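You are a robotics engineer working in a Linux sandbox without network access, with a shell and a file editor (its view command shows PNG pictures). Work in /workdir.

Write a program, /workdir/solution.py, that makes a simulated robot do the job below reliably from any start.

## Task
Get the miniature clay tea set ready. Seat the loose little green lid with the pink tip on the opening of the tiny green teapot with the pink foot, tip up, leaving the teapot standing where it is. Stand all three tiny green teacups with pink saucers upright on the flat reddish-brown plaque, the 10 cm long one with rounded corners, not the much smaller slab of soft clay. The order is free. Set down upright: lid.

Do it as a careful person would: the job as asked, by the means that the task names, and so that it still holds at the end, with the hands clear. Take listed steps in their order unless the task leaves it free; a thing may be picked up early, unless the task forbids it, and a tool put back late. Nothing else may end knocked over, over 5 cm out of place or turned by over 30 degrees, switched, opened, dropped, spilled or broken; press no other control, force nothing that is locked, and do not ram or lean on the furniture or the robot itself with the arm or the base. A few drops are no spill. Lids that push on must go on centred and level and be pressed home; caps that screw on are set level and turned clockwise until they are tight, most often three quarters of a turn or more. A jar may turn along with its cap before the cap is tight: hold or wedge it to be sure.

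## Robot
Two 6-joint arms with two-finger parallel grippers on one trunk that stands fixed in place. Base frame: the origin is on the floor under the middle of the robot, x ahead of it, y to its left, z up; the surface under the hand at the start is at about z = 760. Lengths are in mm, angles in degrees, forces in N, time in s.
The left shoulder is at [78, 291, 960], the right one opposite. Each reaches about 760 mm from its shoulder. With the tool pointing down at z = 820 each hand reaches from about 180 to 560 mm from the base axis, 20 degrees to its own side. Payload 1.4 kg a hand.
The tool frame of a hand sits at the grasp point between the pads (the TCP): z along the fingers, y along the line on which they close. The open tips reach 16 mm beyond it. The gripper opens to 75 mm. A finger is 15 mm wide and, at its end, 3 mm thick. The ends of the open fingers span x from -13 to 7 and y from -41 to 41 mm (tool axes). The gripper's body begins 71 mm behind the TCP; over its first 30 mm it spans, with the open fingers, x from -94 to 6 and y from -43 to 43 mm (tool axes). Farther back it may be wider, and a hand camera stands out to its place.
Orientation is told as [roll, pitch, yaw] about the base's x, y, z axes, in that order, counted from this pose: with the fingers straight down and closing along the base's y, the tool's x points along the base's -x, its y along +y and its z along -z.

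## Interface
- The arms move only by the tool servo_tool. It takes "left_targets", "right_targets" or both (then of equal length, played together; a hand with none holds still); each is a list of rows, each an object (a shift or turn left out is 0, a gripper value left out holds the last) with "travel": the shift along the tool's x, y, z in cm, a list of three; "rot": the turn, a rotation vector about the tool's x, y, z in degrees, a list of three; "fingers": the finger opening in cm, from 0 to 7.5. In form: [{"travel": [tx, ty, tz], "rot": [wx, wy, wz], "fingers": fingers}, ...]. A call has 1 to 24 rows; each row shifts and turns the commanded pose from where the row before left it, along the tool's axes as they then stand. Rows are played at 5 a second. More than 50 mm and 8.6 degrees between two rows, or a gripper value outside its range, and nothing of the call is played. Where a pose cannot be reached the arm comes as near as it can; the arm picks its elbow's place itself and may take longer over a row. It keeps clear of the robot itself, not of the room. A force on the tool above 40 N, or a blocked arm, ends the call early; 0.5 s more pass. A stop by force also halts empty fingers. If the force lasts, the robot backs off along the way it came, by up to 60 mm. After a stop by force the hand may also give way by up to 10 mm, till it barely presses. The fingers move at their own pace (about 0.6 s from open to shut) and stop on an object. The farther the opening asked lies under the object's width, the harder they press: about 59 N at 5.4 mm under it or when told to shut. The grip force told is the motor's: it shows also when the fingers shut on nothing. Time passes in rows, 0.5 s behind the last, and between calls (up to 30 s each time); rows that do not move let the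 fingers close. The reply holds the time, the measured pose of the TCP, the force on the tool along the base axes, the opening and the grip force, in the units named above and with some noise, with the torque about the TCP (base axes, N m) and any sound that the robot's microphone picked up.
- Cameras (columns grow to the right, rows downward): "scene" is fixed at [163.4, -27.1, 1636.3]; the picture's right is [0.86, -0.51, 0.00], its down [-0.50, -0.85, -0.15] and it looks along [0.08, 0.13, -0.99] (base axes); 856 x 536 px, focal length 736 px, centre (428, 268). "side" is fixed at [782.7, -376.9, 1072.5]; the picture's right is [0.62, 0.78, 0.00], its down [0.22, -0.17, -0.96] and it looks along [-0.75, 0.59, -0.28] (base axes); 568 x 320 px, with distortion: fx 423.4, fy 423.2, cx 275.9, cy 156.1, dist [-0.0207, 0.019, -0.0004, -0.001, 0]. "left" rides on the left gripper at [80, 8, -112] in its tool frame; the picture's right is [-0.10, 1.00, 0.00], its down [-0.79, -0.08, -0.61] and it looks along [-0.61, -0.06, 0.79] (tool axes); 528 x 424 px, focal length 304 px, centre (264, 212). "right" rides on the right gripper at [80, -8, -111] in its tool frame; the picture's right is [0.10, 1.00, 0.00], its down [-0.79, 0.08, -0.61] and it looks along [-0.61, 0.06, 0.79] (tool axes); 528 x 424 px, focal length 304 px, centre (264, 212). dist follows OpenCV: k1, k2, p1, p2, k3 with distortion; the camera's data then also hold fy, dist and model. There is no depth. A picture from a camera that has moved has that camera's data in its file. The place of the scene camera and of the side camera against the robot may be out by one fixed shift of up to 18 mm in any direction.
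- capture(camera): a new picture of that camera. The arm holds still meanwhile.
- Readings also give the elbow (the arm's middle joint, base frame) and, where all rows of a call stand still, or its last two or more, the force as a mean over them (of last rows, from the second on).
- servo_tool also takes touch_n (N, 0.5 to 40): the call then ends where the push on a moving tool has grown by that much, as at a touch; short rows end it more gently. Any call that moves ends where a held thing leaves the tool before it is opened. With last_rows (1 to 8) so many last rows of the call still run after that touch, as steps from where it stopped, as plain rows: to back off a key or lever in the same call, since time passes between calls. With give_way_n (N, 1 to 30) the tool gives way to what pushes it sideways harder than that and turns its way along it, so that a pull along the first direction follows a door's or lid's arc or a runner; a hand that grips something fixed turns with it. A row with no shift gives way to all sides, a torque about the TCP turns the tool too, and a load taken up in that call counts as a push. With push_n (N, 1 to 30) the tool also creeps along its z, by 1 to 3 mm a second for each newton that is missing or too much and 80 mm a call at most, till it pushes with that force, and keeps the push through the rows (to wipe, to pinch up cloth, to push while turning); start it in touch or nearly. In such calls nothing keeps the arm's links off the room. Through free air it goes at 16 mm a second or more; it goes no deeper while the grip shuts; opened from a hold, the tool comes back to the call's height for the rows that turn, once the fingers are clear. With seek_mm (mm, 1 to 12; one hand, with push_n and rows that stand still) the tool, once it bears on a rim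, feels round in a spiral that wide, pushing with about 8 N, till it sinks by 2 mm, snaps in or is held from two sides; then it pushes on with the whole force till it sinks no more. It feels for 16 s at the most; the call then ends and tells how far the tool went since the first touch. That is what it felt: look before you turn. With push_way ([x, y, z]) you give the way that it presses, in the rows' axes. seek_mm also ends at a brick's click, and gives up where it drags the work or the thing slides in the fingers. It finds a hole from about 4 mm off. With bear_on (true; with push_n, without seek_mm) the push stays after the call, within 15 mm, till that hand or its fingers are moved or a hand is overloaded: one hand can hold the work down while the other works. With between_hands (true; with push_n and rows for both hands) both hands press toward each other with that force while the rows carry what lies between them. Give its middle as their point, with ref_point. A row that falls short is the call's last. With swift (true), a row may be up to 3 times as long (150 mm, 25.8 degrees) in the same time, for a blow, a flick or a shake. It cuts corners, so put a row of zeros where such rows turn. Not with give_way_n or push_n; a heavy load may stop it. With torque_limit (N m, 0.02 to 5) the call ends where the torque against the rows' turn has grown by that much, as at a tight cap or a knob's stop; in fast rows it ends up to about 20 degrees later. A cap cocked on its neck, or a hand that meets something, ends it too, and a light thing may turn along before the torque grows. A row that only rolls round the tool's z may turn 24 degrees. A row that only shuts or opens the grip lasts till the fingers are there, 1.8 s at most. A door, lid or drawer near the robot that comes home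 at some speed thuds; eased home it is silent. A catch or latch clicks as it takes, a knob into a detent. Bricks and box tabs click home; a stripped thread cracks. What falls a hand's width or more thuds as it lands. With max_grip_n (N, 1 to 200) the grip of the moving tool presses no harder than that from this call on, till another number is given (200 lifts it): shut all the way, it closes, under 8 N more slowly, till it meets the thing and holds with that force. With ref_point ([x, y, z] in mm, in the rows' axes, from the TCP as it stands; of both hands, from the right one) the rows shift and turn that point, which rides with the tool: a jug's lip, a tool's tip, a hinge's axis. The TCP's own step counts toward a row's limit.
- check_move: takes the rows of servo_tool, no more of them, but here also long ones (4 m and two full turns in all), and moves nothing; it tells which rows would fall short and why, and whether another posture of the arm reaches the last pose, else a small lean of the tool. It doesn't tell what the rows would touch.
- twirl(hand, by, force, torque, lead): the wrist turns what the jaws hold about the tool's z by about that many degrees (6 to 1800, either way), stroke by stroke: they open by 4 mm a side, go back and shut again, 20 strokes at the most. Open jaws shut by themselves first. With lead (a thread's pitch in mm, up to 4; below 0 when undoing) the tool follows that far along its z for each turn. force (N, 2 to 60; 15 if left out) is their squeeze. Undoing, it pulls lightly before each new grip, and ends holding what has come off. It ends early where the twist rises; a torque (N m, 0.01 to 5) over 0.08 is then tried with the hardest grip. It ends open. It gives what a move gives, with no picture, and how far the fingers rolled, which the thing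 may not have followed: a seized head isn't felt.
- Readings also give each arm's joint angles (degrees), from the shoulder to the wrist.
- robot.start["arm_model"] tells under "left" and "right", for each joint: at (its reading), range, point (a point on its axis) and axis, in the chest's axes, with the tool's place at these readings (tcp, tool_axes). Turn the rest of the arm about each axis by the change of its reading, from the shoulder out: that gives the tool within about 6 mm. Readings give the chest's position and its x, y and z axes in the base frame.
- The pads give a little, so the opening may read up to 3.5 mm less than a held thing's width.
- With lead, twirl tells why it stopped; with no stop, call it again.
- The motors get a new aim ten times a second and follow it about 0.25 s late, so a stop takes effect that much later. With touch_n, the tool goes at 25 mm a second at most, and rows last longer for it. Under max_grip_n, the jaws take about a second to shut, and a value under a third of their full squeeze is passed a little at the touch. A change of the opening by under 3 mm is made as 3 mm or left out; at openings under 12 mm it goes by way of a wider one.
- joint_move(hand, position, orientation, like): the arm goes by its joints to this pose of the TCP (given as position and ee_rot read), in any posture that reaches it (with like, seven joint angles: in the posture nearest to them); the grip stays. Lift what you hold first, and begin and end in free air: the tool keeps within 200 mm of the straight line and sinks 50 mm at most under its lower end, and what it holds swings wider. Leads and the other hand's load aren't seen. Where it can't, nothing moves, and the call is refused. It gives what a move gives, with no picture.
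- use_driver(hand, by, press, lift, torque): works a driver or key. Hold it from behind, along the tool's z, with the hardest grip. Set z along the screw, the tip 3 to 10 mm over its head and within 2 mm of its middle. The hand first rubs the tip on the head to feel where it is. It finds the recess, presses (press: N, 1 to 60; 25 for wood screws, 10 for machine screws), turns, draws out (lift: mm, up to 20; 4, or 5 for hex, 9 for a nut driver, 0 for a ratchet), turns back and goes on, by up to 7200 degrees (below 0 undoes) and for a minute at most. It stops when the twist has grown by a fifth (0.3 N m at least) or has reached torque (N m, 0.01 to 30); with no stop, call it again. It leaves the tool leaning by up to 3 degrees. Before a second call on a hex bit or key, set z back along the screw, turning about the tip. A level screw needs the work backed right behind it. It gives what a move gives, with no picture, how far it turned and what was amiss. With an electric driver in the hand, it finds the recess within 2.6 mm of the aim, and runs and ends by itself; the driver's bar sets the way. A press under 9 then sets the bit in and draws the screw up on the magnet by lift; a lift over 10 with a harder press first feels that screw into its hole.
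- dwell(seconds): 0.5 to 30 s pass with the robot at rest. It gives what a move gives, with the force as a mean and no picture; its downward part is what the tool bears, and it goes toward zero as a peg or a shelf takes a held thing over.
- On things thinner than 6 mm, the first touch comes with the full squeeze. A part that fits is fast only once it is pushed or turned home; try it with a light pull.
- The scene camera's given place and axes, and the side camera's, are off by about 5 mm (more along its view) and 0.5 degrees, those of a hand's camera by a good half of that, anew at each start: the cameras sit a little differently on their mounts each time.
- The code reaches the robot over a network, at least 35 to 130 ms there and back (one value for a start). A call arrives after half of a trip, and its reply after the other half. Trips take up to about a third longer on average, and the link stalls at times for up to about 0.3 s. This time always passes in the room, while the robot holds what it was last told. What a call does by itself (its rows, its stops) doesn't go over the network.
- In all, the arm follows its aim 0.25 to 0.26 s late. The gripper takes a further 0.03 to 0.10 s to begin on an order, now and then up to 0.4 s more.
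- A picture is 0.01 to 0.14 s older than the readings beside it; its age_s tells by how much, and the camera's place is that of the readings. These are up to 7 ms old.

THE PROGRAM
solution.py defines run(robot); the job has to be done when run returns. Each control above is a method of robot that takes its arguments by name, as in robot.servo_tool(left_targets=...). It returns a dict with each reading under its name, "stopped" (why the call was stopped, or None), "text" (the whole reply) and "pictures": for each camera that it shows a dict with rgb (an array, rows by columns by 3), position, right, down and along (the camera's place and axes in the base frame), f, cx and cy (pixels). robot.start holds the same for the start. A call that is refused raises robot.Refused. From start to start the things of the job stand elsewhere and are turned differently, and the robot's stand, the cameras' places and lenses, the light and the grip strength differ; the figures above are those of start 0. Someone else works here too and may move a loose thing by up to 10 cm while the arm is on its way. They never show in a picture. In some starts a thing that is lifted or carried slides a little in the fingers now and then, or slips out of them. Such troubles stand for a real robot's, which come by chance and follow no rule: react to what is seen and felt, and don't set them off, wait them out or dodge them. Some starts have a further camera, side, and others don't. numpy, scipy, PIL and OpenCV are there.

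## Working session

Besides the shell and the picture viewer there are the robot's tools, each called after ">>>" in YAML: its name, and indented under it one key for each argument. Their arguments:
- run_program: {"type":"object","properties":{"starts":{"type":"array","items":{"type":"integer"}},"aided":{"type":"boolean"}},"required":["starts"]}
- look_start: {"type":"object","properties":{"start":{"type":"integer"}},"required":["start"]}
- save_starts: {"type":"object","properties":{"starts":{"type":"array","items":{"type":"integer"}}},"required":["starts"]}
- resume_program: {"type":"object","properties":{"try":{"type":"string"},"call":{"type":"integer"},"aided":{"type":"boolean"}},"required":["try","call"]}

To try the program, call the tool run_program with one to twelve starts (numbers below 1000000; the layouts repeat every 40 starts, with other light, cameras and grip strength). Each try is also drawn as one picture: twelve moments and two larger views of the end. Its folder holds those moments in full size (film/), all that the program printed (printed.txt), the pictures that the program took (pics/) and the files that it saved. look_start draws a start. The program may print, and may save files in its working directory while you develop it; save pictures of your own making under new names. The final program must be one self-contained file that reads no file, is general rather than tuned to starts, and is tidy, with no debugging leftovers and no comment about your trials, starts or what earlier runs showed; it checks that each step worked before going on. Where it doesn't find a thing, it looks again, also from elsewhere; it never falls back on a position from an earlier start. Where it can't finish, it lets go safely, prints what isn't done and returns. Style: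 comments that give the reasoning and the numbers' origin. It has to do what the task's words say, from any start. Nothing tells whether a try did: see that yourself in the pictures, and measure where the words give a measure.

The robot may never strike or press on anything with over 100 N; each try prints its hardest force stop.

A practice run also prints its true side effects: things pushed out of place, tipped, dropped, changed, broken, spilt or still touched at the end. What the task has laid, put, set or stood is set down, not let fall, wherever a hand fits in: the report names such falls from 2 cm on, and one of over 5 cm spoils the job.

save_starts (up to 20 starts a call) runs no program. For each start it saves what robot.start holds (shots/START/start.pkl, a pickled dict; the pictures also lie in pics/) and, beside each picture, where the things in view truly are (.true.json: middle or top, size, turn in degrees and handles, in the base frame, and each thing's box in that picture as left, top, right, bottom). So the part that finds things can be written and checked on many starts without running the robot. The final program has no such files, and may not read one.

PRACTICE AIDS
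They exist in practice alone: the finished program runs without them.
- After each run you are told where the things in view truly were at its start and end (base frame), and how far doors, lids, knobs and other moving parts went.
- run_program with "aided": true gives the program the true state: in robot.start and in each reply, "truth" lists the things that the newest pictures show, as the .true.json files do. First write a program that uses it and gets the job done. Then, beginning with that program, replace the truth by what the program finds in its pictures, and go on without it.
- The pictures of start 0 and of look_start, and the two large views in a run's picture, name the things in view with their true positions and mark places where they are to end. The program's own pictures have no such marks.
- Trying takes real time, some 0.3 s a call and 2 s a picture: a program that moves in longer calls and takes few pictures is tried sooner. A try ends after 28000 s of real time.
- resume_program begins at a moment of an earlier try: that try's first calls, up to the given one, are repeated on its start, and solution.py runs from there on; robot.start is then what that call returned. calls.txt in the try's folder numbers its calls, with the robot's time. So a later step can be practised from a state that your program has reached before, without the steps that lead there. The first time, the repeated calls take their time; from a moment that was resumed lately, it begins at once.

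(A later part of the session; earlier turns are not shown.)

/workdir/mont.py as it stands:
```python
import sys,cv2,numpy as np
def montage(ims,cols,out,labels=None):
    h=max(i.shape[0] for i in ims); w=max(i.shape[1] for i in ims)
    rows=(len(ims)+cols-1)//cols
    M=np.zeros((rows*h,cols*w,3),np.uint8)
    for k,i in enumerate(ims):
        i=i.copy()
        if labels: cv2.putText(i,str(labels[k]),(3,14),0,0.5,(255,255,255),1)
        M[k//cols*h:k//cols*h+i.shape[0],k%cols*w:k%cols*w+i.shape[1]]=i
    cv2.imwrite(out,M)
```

View /workdir/v/a.png

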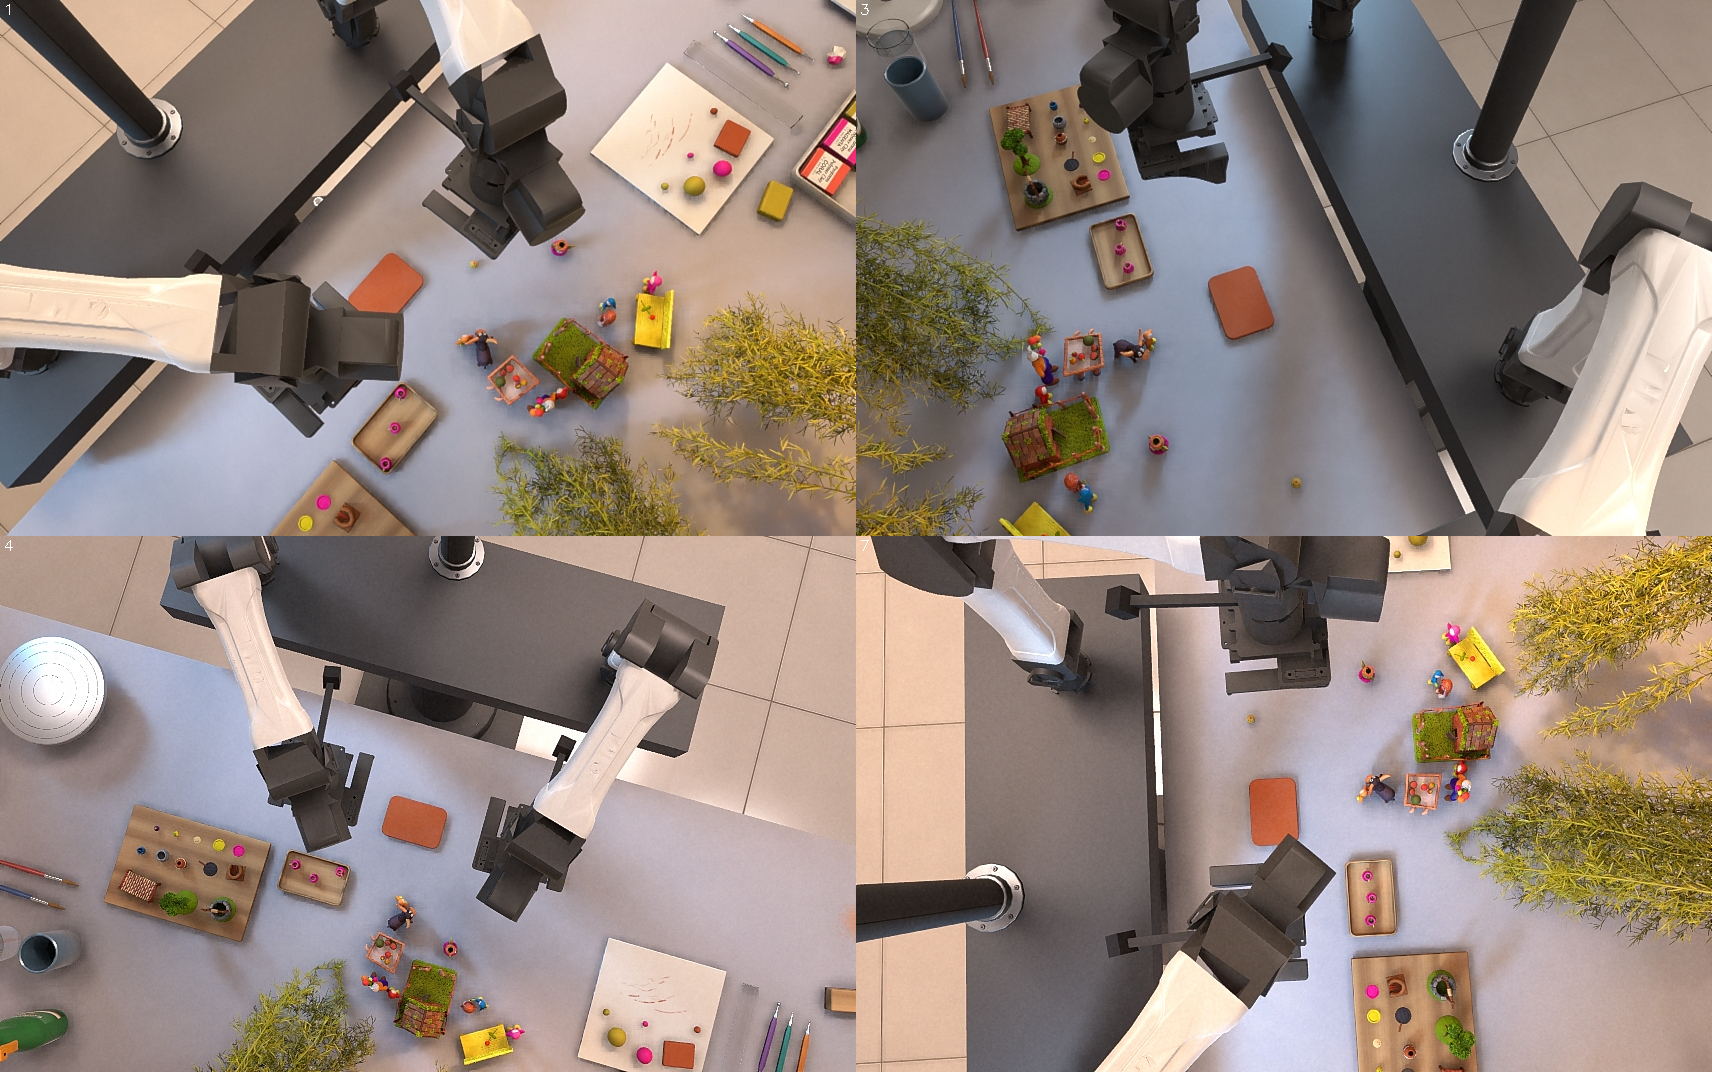

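View /workdir/v/b.png

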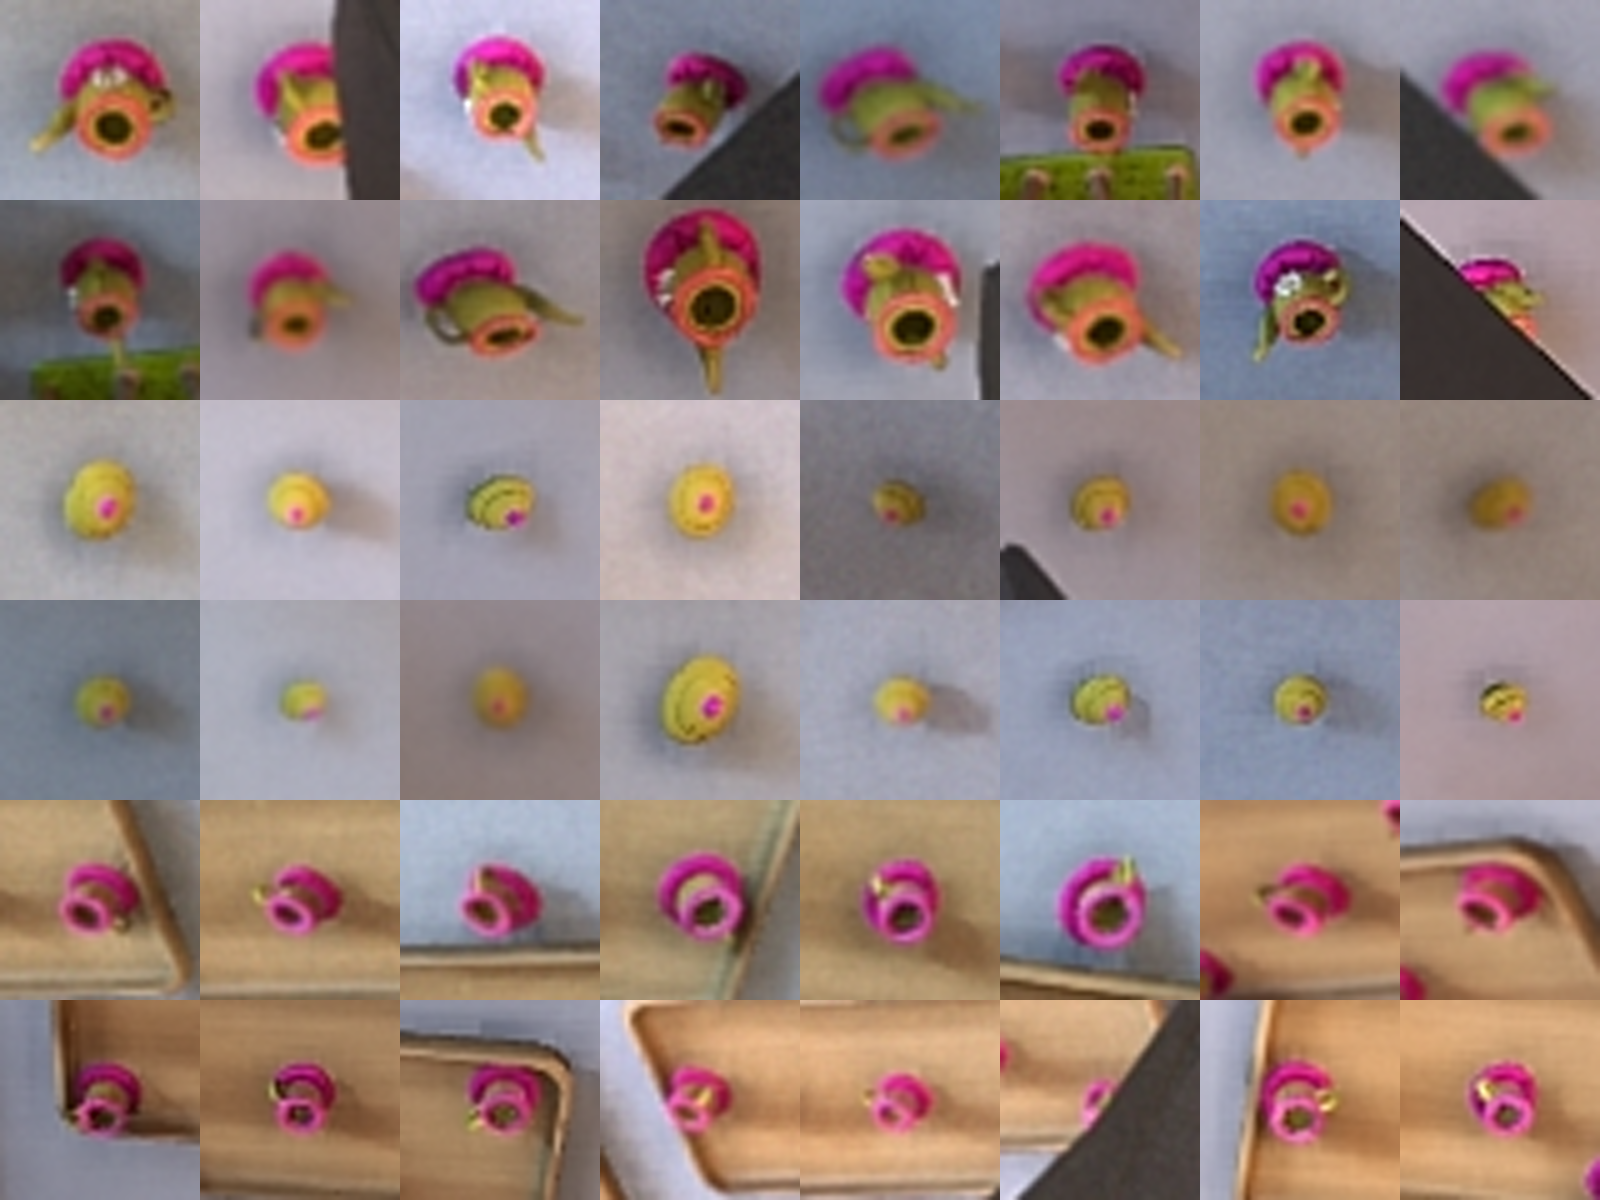

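```bash
cd /workdir; cat > base.py <<'EOF'
import numpy as np, cv2, pickle, os
from scipy.spatial.transform import Rotation as Rot
R0=np.diag([-1.,1,-1])
np.set_printoptions(precision=2,suppress=True,linewidth=200)
def rpy(r): return Rot.from_euler('xyz',r,degrees=True).as_matrix()@R0
def torpy(R): return Rot.from_matrix(R@R0).as_euler('xyz',degrees=True)
class Arm:
    def __init__(s,robot,name):
        s.r=robot;s.n=name;s.last=robot.start
        s.cp,s.cR=s.pose()
    def pose(s):
        return np.array(s.last[s.n+'_position'],float),rpy(s.last[s.n+'_ee_rot'])
    def rows(s,p,R,step=30,ang=7,n=None):
        d=p-s.cp; w=Rot.from_matrix(s.cR.T@R).as_rotvec()
        n=n or max(1,int(np.ceil(max(np.linalg.norm(d)/step,np.degrees(np.linalg.norm(w))/ang))))
        rows=[];Rk=s.cR
        for k in range(n):
            rows.append({'travel':list(map(float,Rk.T@d/n/10)),'rot':list(map(float,np.degrees(w)/n))})
            Rk=Rk@Rot.from_rotvec(w/n).as_matrix()
        return rows
    def go(s,p,R=None,fingers=None,hold=0,step=30,n=None,**kw):
        p=np.array(p,float);R=s.cR if R is None else R
        rows=s.rows(p,R,step,n=n)+[{} for _ in range(hold)]
        if fingers is not None: rows[0]['fingers']=fingers/10
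        for k in range(0,len(rows),24):
            s.last=s.r.servo_tool(**{s.n+'_targets':rows[k:k+24]},**kw)
        s.cp,s.cR=p,R
        return s.last
    def show(s,tag=''):
        p,R=s.pose();L=s.last
        print(tag,'t',L['time_s'],'cmd',s.cp,'err',p-s.cp,'rot',np.degrees(Rot.from_matrix(R@s.cR.T).as_rotvec()),'F',L[s.n+'_wrist_force'],'w',L[s.n+'_width'],L[s.n+'_grip_force'],L['stopped'],list(L['pictures']))
def find(T,name): return [t for t in T if t['name']==name and 'centre' in t]
EOF
cat > solution.py <<'EOF'
import sys,os
print(os.getcwd(), os.listdir('.'), os.path.exists('/workdir/base.py'))
EOF
cat base.py >> solution.py; cat >> solution.py <<'EOF'
def run(robot):
    T=robot.start['truth']
    print(type(T), len(T))
    if isinstance(T,dict): print(T.keys()); T=T['things']
    lid=np.array(find(T,'clay teapot lid')[0]['centre']);pot=np.array(find(T,'clay teapot')[0]['centre'])
    L=Arm(robot,'left')
    r=L.go(lid+[0,0,100],rpy([0,0,0]));L.show('a'); print(r['text']); print([k for k in r])
    L.last=robot.dwell(seconds=1);L.show('dwell')
    L.go(L.cp);L.show('zero')
    L.go(L.cp);L.show('zero')
    r=robot.capture(camera='left');print(r['text']);print([k for k in r])
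    L.go(lid+[0,0,50],fingers=30);L.show('b')
    robot.capture(camera='left')
    for ax in range(3):
        for sg in (1,-1):
            for k in range(8):
                d=np.zeros(3);d[ax]=sg
                L.go(L.cp+d);L.show(f'{ax} {sg}')
    L.go(lid+[0,0,30]);L.show('c')
    robot.capture(camera='left')
    L.go(lid+[0,0,80]);L.show('c')
    L.go(pot+[0,0,80]);L.show('c')
    L.go(pot+[0,0,45]);L.show('c')
    robot.capture(camera='left')
EOF
```

```text
(no output)
```

>>> run_program:
  starts: [1]
  aided: true

```text
start 1: the program ran to its end; ended at 46 s after 61 calls; force stops 0; side effects: none; picture: runs/003_start1/film.png
truly, at the start (base frame, mm): clay teapot lid middle [402.0, 162.0, 766.0], turned -135.0 degrees; clay teapot middle [483.0, 263.0, 771.0], turned 35.0 degrees; clay teacup with pressed-on saucer middle [488.0, -129.0, 770.0], turned -64.0 degrees; clay base plaque top [330.0, 50.0, 766.0], turned -90.0 degrees; clay teacup with pressed-on saucer middle [465.0, -86.0, 769.0], turned -128.0 degrees; clay teacup with pressed-on saucer middle [443.0, -46.0, 769.0], turned -55.0 degrees; clay base plaque middle [330.0, 50.0, 763.0], turned -90.0 degrees; small wooden tray middle [465.0, -85.0, 764.0], turned -90.0 degrees; orange clay figurine middle [462.0, 67.0, 779.0], turned -90.0 degrees; clay ox middle [489.0, 73.0, 787.0], turned -90.0 degrees; clay watermelon half middle [533.0, 74.0, 800.0], turned -90.0 degrees; clay plate middle [457.0, -218.0, 769.0], turned -90.0 degrees; clay watermelon half middle [530.0, 64.0, 800.0], turned -90.0 degrees; clay watermelon middle [534.0, 52.0, 804.0], turned -90.0 degrees; clay strawberry middle [548.0, 71.0, 801.0], turned -90.0 degrees; clay cooking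 stove middle [493.0, -212.0, 774.0], turned -82.0 degrees
truly, at the end (base frame, mm): clay teapot lid middle [402.0, 162.0, 766.0], turned -135.0 degrees; clay teapot middle [483.0, 263.0, 771.0], turned 35.0 degrees; clay teacup with pressed-on saucer middle [488.0, -129.0, 770.0], turned -64.0 degrees; clay base plaque top [330.0, 50.0, 766.0], turned -90.0 degrees; clay teacup with pressed-on saucer middle [465.0, -86.0, 769.0], turned -128.0 degrees; clay teacup with pressed-on saucer middle [443.0, -46.0, 769.0], turned -55.0 degrees; blue clay figurine middle [585.0, 234.0, 782.0], turned -90.0 degrees; clay doll middle [594.0, 217.0, 784.0], turned -90.0 degrees; pink clay figurine middle [612.0, 300.0, 783.0], turned -90.0 degrees; clay rose middle [631.0, 267.0, 776.0], turned -90.0 degrees; yellow clay bench middle [643.0, 259.0, 783.0], turned -90.0 degrees; clay house door middle [600.0, 147.0, 773.0], turned to 38.0 degrees (shut 0.0, open 100.0); clay log house middle [604.0, 149.0, 797.0], turned -90.0 degrees; pea of soft clay middle [542.0, 436.0, 772.0]; clay ox middle [489.0, 73.0, 787.0], turned -90.0 degrees; clay watermelon half middle [533.0, 74.0, 800.0], turned -90.0 degrees
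truly, parts that move: clay house door turns from 0 (shut) to 100 (open) degrees: 38 at the start, 38 to 38 on the way, 38 at the end
.3, -0.7] w 29.5 0.1 None []
1 -1 t 29.2 cmd [402. 163. 816.] err [-1.7  3.9 -3.6] rot [ 0.3  0.6 -0.2] F [2.3, -0.3, 0.1] w 29.5 0.0 None []
1 -1 t 30.0 cmd [402. 162. 816.] err [-2.4  2.9 -3.6] rot [ 0.3  0.6 -0.3] F [-0.3, 0.7, -1.0] w 29.5 0.0 None []
2 1 t 30.7 cmd [402. 162. 817.] err [-2.4  2.9 -4.5] rot [ 0.3  0.6 -0.3] F [0.2, 0.1, -0.7] w 29.5 0.0 None []
2 1 t 31.5 cmd [402. 162. 818.] err [-2.1  2.6 -5.3] rot [ 0.3  0.6 -0.3] F [-0.2, 1.6, -1.4] w 29.5 0.1 None []
2 1 t 32.2 cmd [402. 162. 819.] err [-2.4  2.8 -6.1] rot [ 0.3  0.6 -0.3] F [-0.2, 0.9, -1.1] w 29.5 0.1 None []
2 1 t 33.0 cmd [402. 162. 820.] err [-3.   3.  -6.5] rot [ 0.4  0.8 -0.3] F [-0.9, 0.6, -1.6] w 29.5 0.1 None []
2 1 t 33.7 cmd [402. 162. 821.] err [-3.1  3.1 -7. ] rot [ 0.4  0.9 -0.3] F [-0.3, -0.2, -2.7] w 29.5 0.1 None []
2 1 t 34.5 cmd [402. 162. 822.] err [-3.5  3.2 -6.8] rot [ 0.4  0.9 -0.3] F [-0.2, 1.0, -1.7] w 29.5 0.1 None []
2 1 t 35.2 cmd [402. 162. 823.] err [-3.2  2.9 -5.9] rot [ 0.4  0.9 -0.3] F [1.3, 0.0, -3.1] w 29.5 0.0 None []
2 1 t 36.0 cmd [402. 162. 824.] err [-2.9  3.  -6.7] rot [ 0.4  0.9 -0.3] F [-0.5, 1.2, -1.6] w 29.5 0.1 None []
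2 -1 t 36.7 cmd [402. 162. 823.] err [-2.9  2.7 -5.7] rot [ 0.4  0.9 -0.3] F [1.4, -1.1, -2.5] w 29.5 0.1 None []
2 -1 t 37.5 cmd [402. 162. 822.] err [-2.9  2.5 -4.8] rot [ 0.4  0.9 -0.3] F [-0.1, -0.5, -1.1] w 29.5 0.0 None []
2 -1 t 38.2 cmd [402. 162. 821.] err [-2.8  2.5 -3.7] rot [ 0.4  0.8 -0.3] F [0.4, -0.1, -1.0] w 29.5 0.0 None []
2 -1 t 39.0 cmd [402. 162. 820.] err [-2.8  2.5 -2.7] rot [ 0.4  0.8 -0.3] F [1.1, -0.1, -1.2] w 29.5 0.1 None []
2 -1 t 39.7 cmd [402. 162. 819.] err [-2.3  2.4 -1.6] rot [ 0.4  0.8 -0.3] F [1.5, 0.0, -1.0] w 29.5 0.1 None []
2 -1 t 40.5 cmd [402. 162. 818.] err [-1.9  2.2 -0.7] rot [ 0.3  0.7 -0.3] F [0.2, 0.1, 0.1] w 29.5 0.0 None []
2 -1 t 41.2 cmd [402. 162. 817.] err [-1.2  1.8 -0.2] rot [ 0.3  0.5 -0.3] F [1.4, 0.0, -1.1] w 29.5 0.0 None []
2 -1 t 42.0 cmd [402. 162. 816.] err [-0.3  2.   0.6] rot [ 0.2  0.2 -0.3] F [-1.4, 0.2, 0.7] w 29.5 0.0 None []
c t 42.7 cmd [402. 162. 796.] err [4.  0.4 6.2] rot [-0.1 -0.7 -0.2] F [-2.0, 1.8, 1.5] w 29.5 0.1 None []
c t 43.7 cmd [402. 162. 846.] err [-1.6  1.7 -5.1] rot [ 0.3  0.7 -0.3] F [2.3, 0.4, -2.3] w 29.5 0.0 None []
c t 45.3 cmd [483. 263. 851.] err [0.1 2.2 3.6] rot [ 0.2 -0.5  0.2] F [-7.1, -0.1, -0.6] w 29.5 0.0 None []
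c t 46.2 cmd [483. 263. 816.] err [3.9 1.1 7.5] rot [ 0.2 -0.8  0.1] F [-4.4, 0.1, 0.7] w 29.5 0.0 None []
```

```bash
cd /workdir; ls runs/003_start1 runs/003_start1/pics; head -c 6500 runs/003_start1/printed.txt; head -5 runs/003_start1/calls.txt
```

```text
runs/003_start1:
calls.txt
film
film.png
pics
printed.txt
solution.py

runs/003_start1/pics:
000_left.json
000_left.png
000_right.json
000_right.png
000_scene.json
000_scene.png
000_side.json
000_side.png
005_left.json
005_left.png
008_left.json
008_left.png
065_left.json
065_left.png
069_left.json
069_left.png
/workdir/runs/003_start1 ['.link', 'solution.py', 'printed.txt', 'pics'] True
<class 'list'> 16
a t 1.4 cmd [402. 162. 866.] err [-1.7  4.2  0.4] rot [ 0.4  0.1 -0.3] F [-4.0, 2.9, -0.7] w 75.0 0.0 None []
time_s: 1.4
left_position: [400.3, 166.2, 866.4]
left_ee_rot: [0.4, 0.1, -0.3]
left_wrist_force: [-4.0, 2.9, -0.7]
left_ft_torque: [0.01, 0.01, -0.04]
left_width: 75.0
left_grip_force: 0.0
left_joint angles: [19.4, 33.7, 0.0, 86.9, 59.6, 90.3, 19.1]
left_elbow: [217.0, 244.8, 1180.1]
right_position: [325.9, -74.7, 939.3]
right_ee_rot: [0.0, -0.3, 0.3]
right_wrist_force: [0.2, 0.1, -0.5]
right_ft_torque: [-0.03, 0.01, 0.01]
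right_width: 75.0
right_grip_force: 0.1
right_joint angles: [36.1, 24.8, 0.0, 83.4, 71.5, 90.2, 35.9]
right_elbow: [165.7, -223.0, 1200.0]
left joints allow a turn about the tool's z of: [140.0, -100.0]
chest position: [0.1, -0.0, 960.0]
chest axes: [[1.0, 0.0, 0.0], [0.0, 1.0, 0.0], [0.0, 0.0, 1.0]]
['stopped', 'text', 'time_s', 'left_position', 'left_ee_rot', 'left_wrist_force', 'left_ft_torque', 'left_width', 'left_grip_force', 'left_joint angles', 'left_elbow', 'right_position', 'right_ee_rot', 'right_wrist_force', 'right_ft_torque', 'right_width', 'right_grip_force', 'right_joint angles', 'right_elbow', "left joints allow a turn about the tool's z of", 'chest position', 'chest axes', 'truth', 'pictures']
dwell t 2.9 cmd [402. 162. 866.] err [-1.7  4.2  0.4] rot [ 0.4  0.1 -0.3] F [-3.9, 1.7, -1.4] w 75.0 0.1 None []
zero t 3.7 cmd [402. 162. 866.] err [-1.6  4.1  0.4] rot [ 0.4  0.1 -0.3] F [-4.9, 2.1, -1.0] w 75.0 0.1 None []
zero t 4.4 cmd [402. 162. 866.] err [-1.6  4.1  0.4] rot [ 0.4  0.1 -0.3] F [-3.6, 1.5, -0.6] w 75.0 0.0 None []
taken
['stopped', 'text', 'taken', 'truth', 'pictures']
b t 5.9 cmd [402. 162. 816.] err [1.8 2.1 4.6] rot [-0.  -0.5 -0.1] F [-0.3, 0.2, 1.7] w 29.5 0.1 None []
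0 1 t 6.7 cmd [403. 162. 816.] err [0.  2.  2.2] rot [ 0.2 -0.2 -0.1] F [-2.7, 1.0, 0.9] w 29.5 0.1 None []
0 1 t 7.5 cmd [404. 162. 816.] err [-0.3  1.7  2.7] rot [ 0.2 -0.2 -0.1] F [-5.2, 2.3, 0.8] w 29.5 0.0 None []
0 1 t 8.2 cmd [405. 162. 816.] err [-0.3  1.3  1.8] rot [ 0.2 -0.2 -0.1] F [-3.9, 1.1, 0.1] w 29.5 0.1 None []
0 1 t 9.0 cmd [406. 162. 816.] err [-0.6  0.2  2.1] rot [ 0.1 -0.3 -0.1] F [-7.1, 3.4, 1.1] w 29.5 0.1 None []
0 1 t 9.7 cmd [407. 162. 816.] err [-0.6  0.1  1.3] rot [ 0.2 -0.2 -0.1] F [-8.1, 2.3, 1.6] w 29.5 0.1 None []
0 1 t 10.5 cmd [408. 162. 816.] err [-0.7  0.   1.6] rot [ 0.1 -0.3 -0.1] F [-3.3, 1.2, 0.2] w 29.5 0.0 None []
0 1 t 11.2 cmd [409. 162. 816.] err [-0.3 -0.2  2.1] rot [ 0.1 -0.4 -0.1] F [-4.0, 1.3, 0.0] w 29.5 0.1 None []
0 1 t 12.0 cmd [410. 162. 816.] err [ 0.2 -0.8  1.8] rot [ 0.1 -0.4 -0.1] F [-6.2, 2.2, 0.4] w 29.5 0.1 None []
0 -1 t 12.7 cmd [409. 162. 816.] err [ 1.3 -1.   1.9] rot [ 0.1 -0.4 -0.1] F [-0.7, 1.3, 0.0] w 29.5 0.0 None []
0 -1 t 13.5 cmd [408. 162. 816.] err [ 2.3 -0.7  1.9] rot [ 0.1 -0.4 -0.1] F [0.0, 0.0, 0.7] w 29.5 0.1 None []
0 -1 t 14.2 cmd [407. 162. 816.] err [ 1.3 -0.1  0.3] rot [ 0.2 -0.1 -0.1] F [-3.2, 1.4, 0.7] w 29.5 0.1 None []
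0 -1 t 15.0 cmd [406. 162. 816.] err [ 2.2 -0.3  0.4] rot [ 0.2 -0.1 -0.1] F [1.5, -1.1, 0.1] w 29.5 0.0 None []
0 -1 t 15.7 cmd [405. 162. 816.] err [ 1.2  0.3 -0.8] rot [ 0.3  0.2 -0.1] F [3.3, -1.1, 0.3] w 29.5 0.1 None []
0 -1 t 16.5 cmd [404. 162. 816.] err [ 0.   1.3 -2.7] rot [ 0.2  0.5 -0.1] F [7.3, -2.7, -2.3] w 29.5 0.0 None []
0 -1 t 17.2 cmd [403. 162. 816.] err [-0.2  1.3 -3.4] rot [ 0.4  0.7 -0.1] F [5.1, -1.3, -0.9] w 29.5 0.0 None []
0 -1 t 18.0 cmd [402. 162. 816.] err [-0.8  1.8 -3.3] rot [ 0.4  0.7 -0.1] F [3.7, -0.7, -0.7] w 29.5 0.1 None []
1 1 t 18.7 cmd [402. 163. 816.] err [-0.8  1.4 -3.5] rot [ 0.4  0.8 -0.1] F [4.8, -1.5, -0.7] w 29.5 0.0 None []
1 1 t 19.5 cmd [402. 164. 816.] err [-1.   0.9 -3.6] rot [ 0.4  0.8 -0. ] F [4.1, -1.8, -1.1] w 29.5 0.1 None []
1 1 t 20.2 cmd [402. 165. 816.] err [-0.9  0.3 -3.1] rot [0.4 0.7 0.1] F [7.0, -2.8, -2.1] w 29.5 0.0 None []
1 1 t 21.0 cmd [402. 166. 816.] err [-1.5 -0.3 -3.4] rot [0.4 0.7 0.1] F [3.9, -2.2, -0.1] w 29.5 0.0 None []
1 1 t 21.7 cmd [402. 167. 816.] err [-1.7 -0.5 -3.5] rot [ 0.4  0.7 -0. ] F [4.3, -1.7, -1.8] w 29.5 0.2 None []
1 1 t 22.5 cmd [402. 168. 816.] err [-1.3 -0.6 -3.5] rot [0.4 0.7 0.1] F [5.4, -2.8, -2.2] w 29.5 0.1 None []
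1 1 t 23.2 cmd [402. 169. 816.] err [-1.4 -1.  -3.3] rot [0.4 0.7 0.1] F [3.7, -2.1, -1.4] w 29.5 0.1 None []
1 1 t 24.0 cmd [402. 170. 816.] err [-0.7 -0.8 -3.6] rot [0.3 0.6 0.1] F [6.2, -2.8, -1.8] w 29.5 0.1 None []
1 -1 t 24.7 cmd [402. 169. 816.] err [-0.8  0.1 -3.7] rot [0.3 0.6 0.1] F [4.1, -1.6, -1.2] w 29.5 0.2 None []
1 -1 t 25.5 cmd [402. 168. 816.] err [-0.8  1.  -3.8] rot [0.3 0.6 0.1] F [3.7, -2.1, -1.3] w 29.5 0.0 None []
1 -1 t 26.2 cmd [402. 167. 816.] err [-1.3  1.2 -3.8] rot [ 0.3  0.6 -0. ] F [1.8, -1.2, -0.5] w 29.5 0.1 None []
1 -1 t 27.0 cmd [402. 166. 816.] err [-1.5  1.9 -3.7] rot [ 0.3  0.6 -0. ] F [2.3, -1.3, -1.4] w 29.5 0.1 None []
1 -1 t 27.7 cmd [402. 165. 816.] err [-1.6  2.5 -3.7] rot [ 0.3  0.6 -0.1] F [3.4, -1.5, -1.1] w 29.5 0.1 None []
1 -1 t 28.5 cmd [402. 164. 816.] err [-1.7  3.2 -3.7] rot [ 0.3  0.6 -0.2] F [1.4, -0.3, -0.7] w 29.5 0.1 None []
1 -1 t 29.2 cmd [402. 163. 816.] err [-1.7  3.9 -3.6] rot [ 0.3  0.6 -0.2] F [2.3, -0.3, 0.1] w 29.5 0.0 None []
1 -1 t 30.0 cmd [402. 162. 816.] err [-2.4  2.9 -3.6] rot [ 0.3  0.6 -0.3] F [-0.3, 0.7, -1.0] w 29.5 0.0 None []
2 1 t 30.7 cmd [402. 162. 817.] err [-2.4  2.9 -4.5] rot [ 0.3  0.6 -0.3] F [0.2, 0.1, -0.7] w 29.5 0.0 None []
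2 1 t 31.5 cmd [402. 162. 818.] err [-2.1  2.6 -5.3] rot [ 0.3  0.6 -0.3] F [-0.2, 1.6, -1.4] w 29.5 0.1 None []
2 1 t 32.2 cmd [402. 162. 819.] err [-2.4  2.8 -6.1] rot [ 0.3  0.6 -0.3] F [-0.2, 0.9, -1.1] w 29.5 0.1 None []
2 1 t 33.0 cmd [402. 162. 820.] err [-3.   3.  -6.5] rot [ 0.4  0.8 -0.3] F [-0.9, 0.6, -1.6] w 29.5 0.1 None []
2 1 t 33.7 cmd [402. 162. 821.] err [-3.1  3.1 -7. ] rot [ 0.4  0.9 -0.3] F [-0.3, -0.2, -2.7] w 29.5 0.1 None []
2 1 t 34.5 cmd [402. 162. 822.] err [-3.5  3.2 -6.8] rot [ 0.4  0.9 -0.3] F [-0.2, 1.0, -1.7] w 29.5 0.1 None []
2 1 t 35.2 cmd [402. 162. 823.] err [-3.2  2.9 -5.9] rot [ 0.4  0.9 -0.3] F [1.3, 0.0, -3.1] w 29.5 0.0 None []
2 1 t 36.0 cmd [402. 162. 824.] err [-2.9  3.  -6.7] rot [ 0.4  0.9 -0.3] F [-0.5, 1.2, -1.6] w 29.5 0.1 None []
2 -1 t 36.7 cmd [402. 162. 823.] err [-2.9  2.7 -5.7] rot [ 0.4  0.9 -0.3] F [1.4, -1.1, -2.5] w 29.5 0.1 None []
2 -1 t 37.5 cmd [402. 162. 822.] err [-2.1 1.4 s servo_tool
2 2.9 s dwell
3 3.7 s servo_tool
4 4.4 s servo_tool
5 4.5 s capture
```

```bash
cd /workdir; python3 -c "
from mont import *
montage([cv2.resize(cv2.imread(f'runs/003_start1/pics/{s}_left.png'),None,fx=1.5,fy=1.5,interpolation=cv2.INTER_CUBIC) for s in ('005','008','065','069')],2,'v/a.png')"
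```

```text
(no output)
```

View /workdir/v/a.png

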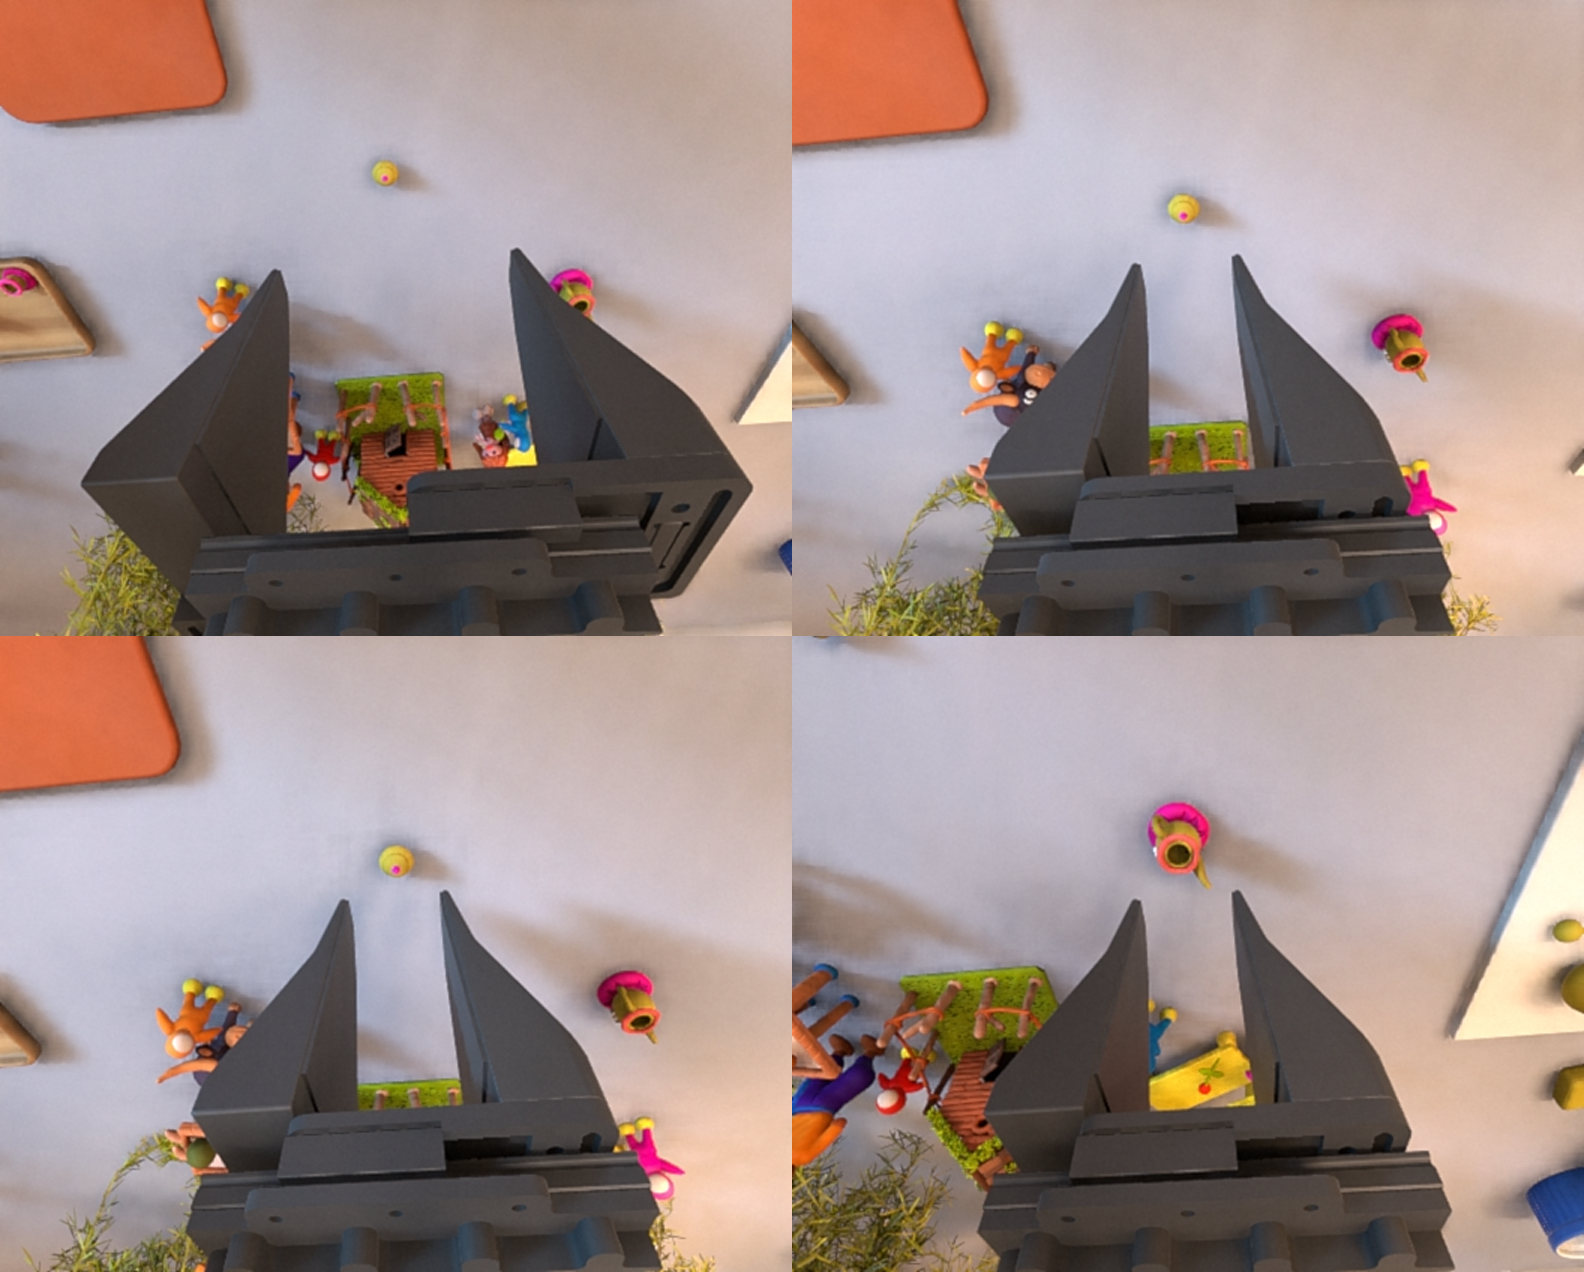

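```bash
cd /workdir; cat base.py > solution.py; cat >> solution.py <<'EOF'
def cap(robot,cam,tag):
    r=robot.capture(camera=cam);p=r['pictures'][cam]
    cv2.imwrite(tag+'.png',p['rgb'][...,::-1]); pickle.dump(p,open(tag+'.pkl','wb'))
def settle(A,p,n=3):
    for k in range(n):
        A.go(A.cp+(p-A.pose()[0])*0.8)
    A.show('settle')
def run(robot):
    T=robot.start['truth']
    lid=np.array([457.,272,766]);pot=np.array([525.,245,771])
    L=Arm(robot,'left');R=Arm(robot,'right')
    L.go([400,272,950],rpy([0,0,0]));L.show('a')
    L.go([480,272,930],rpy([0,-70,0]),fingers=75);L.show('a')
    L.go([490,272,860]);L.show('a')
    cap(robot,'left','l1')
    L.go([500,272,835]);L.show('a')
    cap(robot,'left','l2');cap(robot,'side','s2')
    L.go([525,272,830]);L.show('a')
    cap(robot,'left','l3')
    L.go([480,272,930]);L.show('a')
    L.go([380,150,900],rpy([0,0,0]),fingers=12);L.show('a')
    R.last=L.last
    R.go([350,-60,980],rpy([0,-40,80]));R.show('r')
    R.go([380,30,960],rpy([0,-50,90]));R.show('r')
    cap(robot,'right','r1')
    R.go([380,70,930],rpy([0,-70,90]));R.show('r')
    cap(robot,'right','r2');cap(robot,'left','l4')
    L.go([380,150,900],rpy([0,0,-60]),fingers=12);L.show('a')
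    cap(robot,'right','r3')
    L.go([380,150,900],rpy([0,0,-90]),fingers=12);L.show('a')
    cap(robot,'right','r4')
EOF
```

```text
(no output)
```

>>> run_program:
  starts: [12]
  aided: true

```text
start 12: the program ran to its end; ended at 24 s after 21 calls; force stops 0; side effects: none; picture: runs/004_start12/film.png
truly, at the start (base frame, mm): clay teapot lid middle [457.0, 272.0, 766.0], turned 124.0 degrees; clay teapot middle [525.0, 245.0, 771.0], turned 176.0 degrees; clay teacup with pressed-on saucer middle [539.0, -72.0, 770.0], turned -29.0 degrees; clay base plaque top [380.0, 100.0, 766.0], turned -90.0 degrees; clay teacup with pressed-on saucer middle [515.0, -36.0, 769.0], turned -128.0 degrees; clay teacup with pressed-on saucer middle [540.0, 5.0, 769.0], turned 54.0 degrees; clay base plaque middle [380.0, 100.0, 763.0], turned -90.0 degrees; small wooden tray middle [515.0, -35.0, 764.0], turned -90.0 degrees; clay plate middle [507.0, -168.0, 769.0], turned -90.0 degrees; clay cooking stove middle [543.0, -162.0, 774.0], turned -82.0 degrees; orange clay figurine middle [512.0, 117.0, 779.0], turned -90.0 degrees; clay griddle middle [547.0, -210.0, 770.0], turned -110.0 degrees; clay lemon middle [509.0, -276.0, 773.0], turned -90.0 degrees; clay ox middle [540.0, 123.0, 787.0], turned -90.0 degrees; clay watermelon middle [584.0, 102.0, 804.0], turned -90.0 degrees; clay plum middle [509.0, -310.0, 773.0], turned -40.0 degrees
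truly, at the end (base frame, mm): clay teapot lid middle [457.0, 272.0, 766.0], turned 124.0 degrees; clay teapot middle [525.0, 245.0, 771.0], turned 176.0 degrees; clay teacup with pressed-on saucer middle [539.0, -72.0, 770.0], turned -29.0 degrees; clay base plaque top [380.0, 100.0, 766.0], turned -90.0 degrees; clay teacup with pressed-on saucer middle [515.0, -36.0, 769.0], turned -128.0 degrees; clay teacup with pressed-on saucer middle [540.0, 5.0, 769.0], turned 54.0 degrees; orange clay figurine middle [512.0, 117.0, 779.0], turned -90.0 degrees; clay base plaque middle [380.0, 100.0, 763.0], turned -90.0 degrees; clay ox middle [540.0, 123.0, 787.0], turned -90.0 degrees; clay watermelon half middle [583.0, 124.0, 800.0], turned -90.0 degrees; clay watermelon half middle [580.0, 114.0, 800.0], turned -90.0 degrees; clay watermelon middle [584.0, 102.0, 804.0], turned -90.0 degrees; clay strawberry middle [598.0, 121.0, 801.0], turned -90.0 degrees; clay fruit cart middle [596.0, 111.0, 780.0], turned -90.0 degrees; clay orange middle [609.0, 122.0, 803.0], turned -90.0 degrees; clay balloon seller figurine middle [644.0, 112.0, 807.0], turned -90.0 degrees
truly, parts that move: clay house door turns from 0 (shut) to 100 (open) degrees: 38 at the start, 38 to 38 on the way, 38 at the end
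a t 2.5 cmd [400. 272. 950.] err [0.1 0.2 2.9] rot [-0.2 -0.3 -0.2] F [-8.7, 1.0, -3.1] w 75.0 0.1 None []
a t 5.5 cmd [480. 272. 930.] err [0.7 0.3 3.7] rot [-0.37 -0.3   0.07] F [0.7, -0.5, 3.9] w 75.0 0.0 None []
a t 6.7 cmd [490. 272. 860.] err [ 1.7 -0.1  4. ] rot [-0.3  -0.3   0.05] F [-1.5, -0.8, 4.6] w 75.0 0.1 None []
a t 7.7 cmd [500. 272. 835.] err [-3.2  0.2 -2.1] rot [-0.18  0.6   0.13] F [-3.7, -0.7, 4.3] w 75.0 0.1 None []
a t 8.9 cmd [525. 272. 830.] err [-0.2 -0.8  3.8] rot [-0.27 -0.6   0.05] F [-5.6, -0.7, 3.9] w 75.0 0.1 None []
a t 10.5 cmd [480. 272. 930.] err [ 3.5 -2.6  1.1] rot [-0.03 -0.3  -0.19] F [5.4, -0.6, -2.1] w 75.0 0.1 None []
a t 13.4 cmd [380. 150. 900.] err [0.2 2.2 0.5] rot [ 0.2 -0.3 -0.2] F [-3.0, 1.7, -1.3] w 12.5 0.1 None []
r t 16.6 cmd [350. -60. 980.] err [-1.2  0.4 -0.2] rot [-0.39  0.07 -0.4 ] F [0.3, 1.7, -0.1] w 75.0 0.1 None []
r t 18.1 cmd [380.  30. 960.] err [-3.  -2.9  1.1] rot [-0.7   0.33 -0.62] F [-6.4, -4.0, -2.0] w 75.0 0.0 None []
r t 19.6 cmd [380.  70. 930.] err [1.1 1.6 5.8] rot [ 0.22 -0.85 -0.05] F [-3.2, -1.5, 2.8] w 75.0 0.0 None []
a t 22.4 cmd [380. 150. 900.] err [20.9 13.6 -3.1] rot [ 1.31 -3.78  4.33] F [10.7, 0.7, 0.0] w 12.5 0.1 None []
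a t 24.2 cmd [380. 150. 900.] err [43.4 18.7 -2. ] rot [ 1.65 -8.53  6.  ] F [18.0, 1.9, -2.7] w 12.5 0.0 None []
```

```bash
cd /workdir; python3 -c "
from mont import *
montage([cv2.resize(cv2.imread(f'runs/004_start12/{s}.png')[::-1,::-1],None,fx=1.5,fy=1.5,interpolation=cv2.INTER_CUBIC) for s in ('l2','l3','r1','r2')],2,'v/a.png')"
```

```text
(no output)
```

View /workdir/v/a.png

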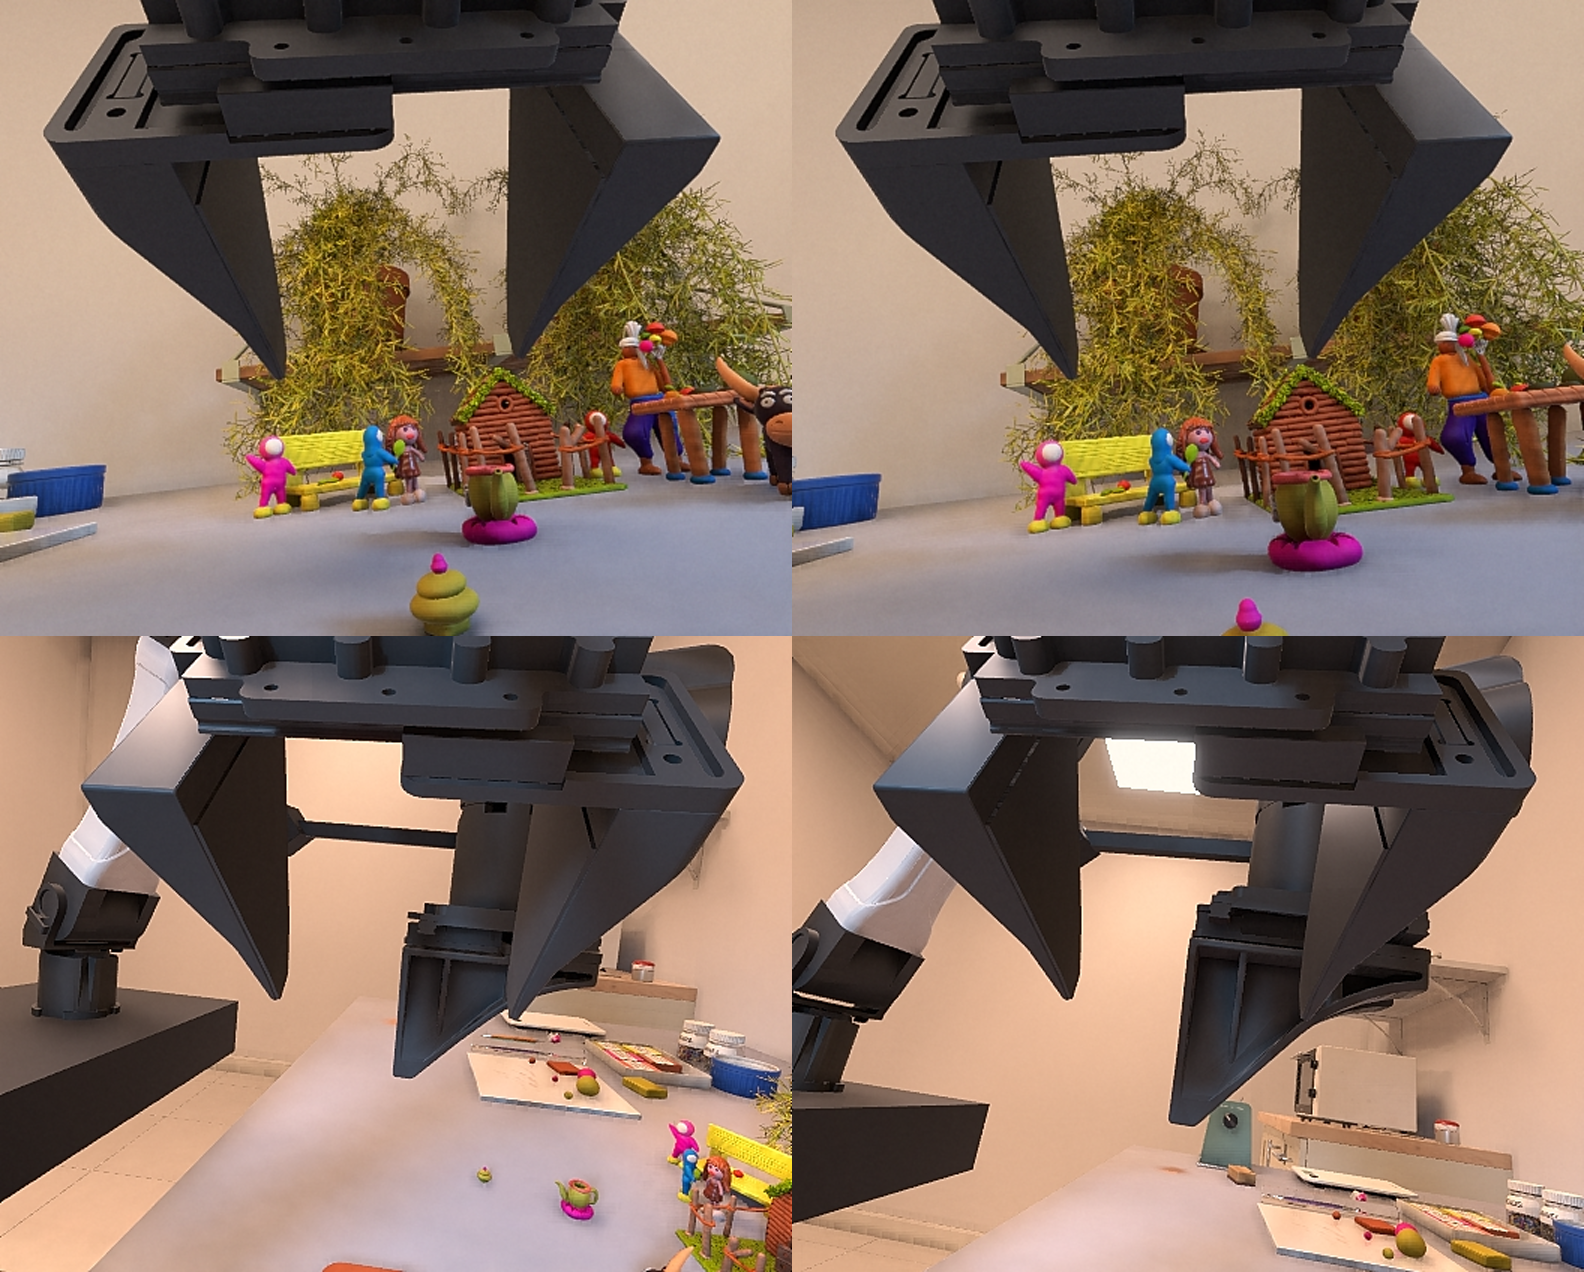

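```bash
cd /workdir; python3 -c "
from mont import *
a=cv2.imread('runs/004_start12/l2.png')[::-1,::-1]
b=cv2.imread('runs/004_start12/l3.png')[::-1,::-1]
c=cv2.imread('runs/004_start12/r2.png')[::-1,::-1]
d=cv2.imread('runs/004_start12/r1.png')[::-1,::-1]
z=lambda i:cv2.resize(i,None,fx=7,fy=7,interpolation=cv2.INTER_CUBIC)
montage([z(a[354:424,260:330]),z(b[310:380,315:385]),z(np.clip(c[265:335,240:310]*2.,0,255).astype('uint8')),z(d[335:405,310:380]),z(d[335:405,350:420]),z(np.clip(d[235:305,245:315]*2.,0,255).astype('uint8'))],3,'v/a.png')"
```

```text
(no output)
```

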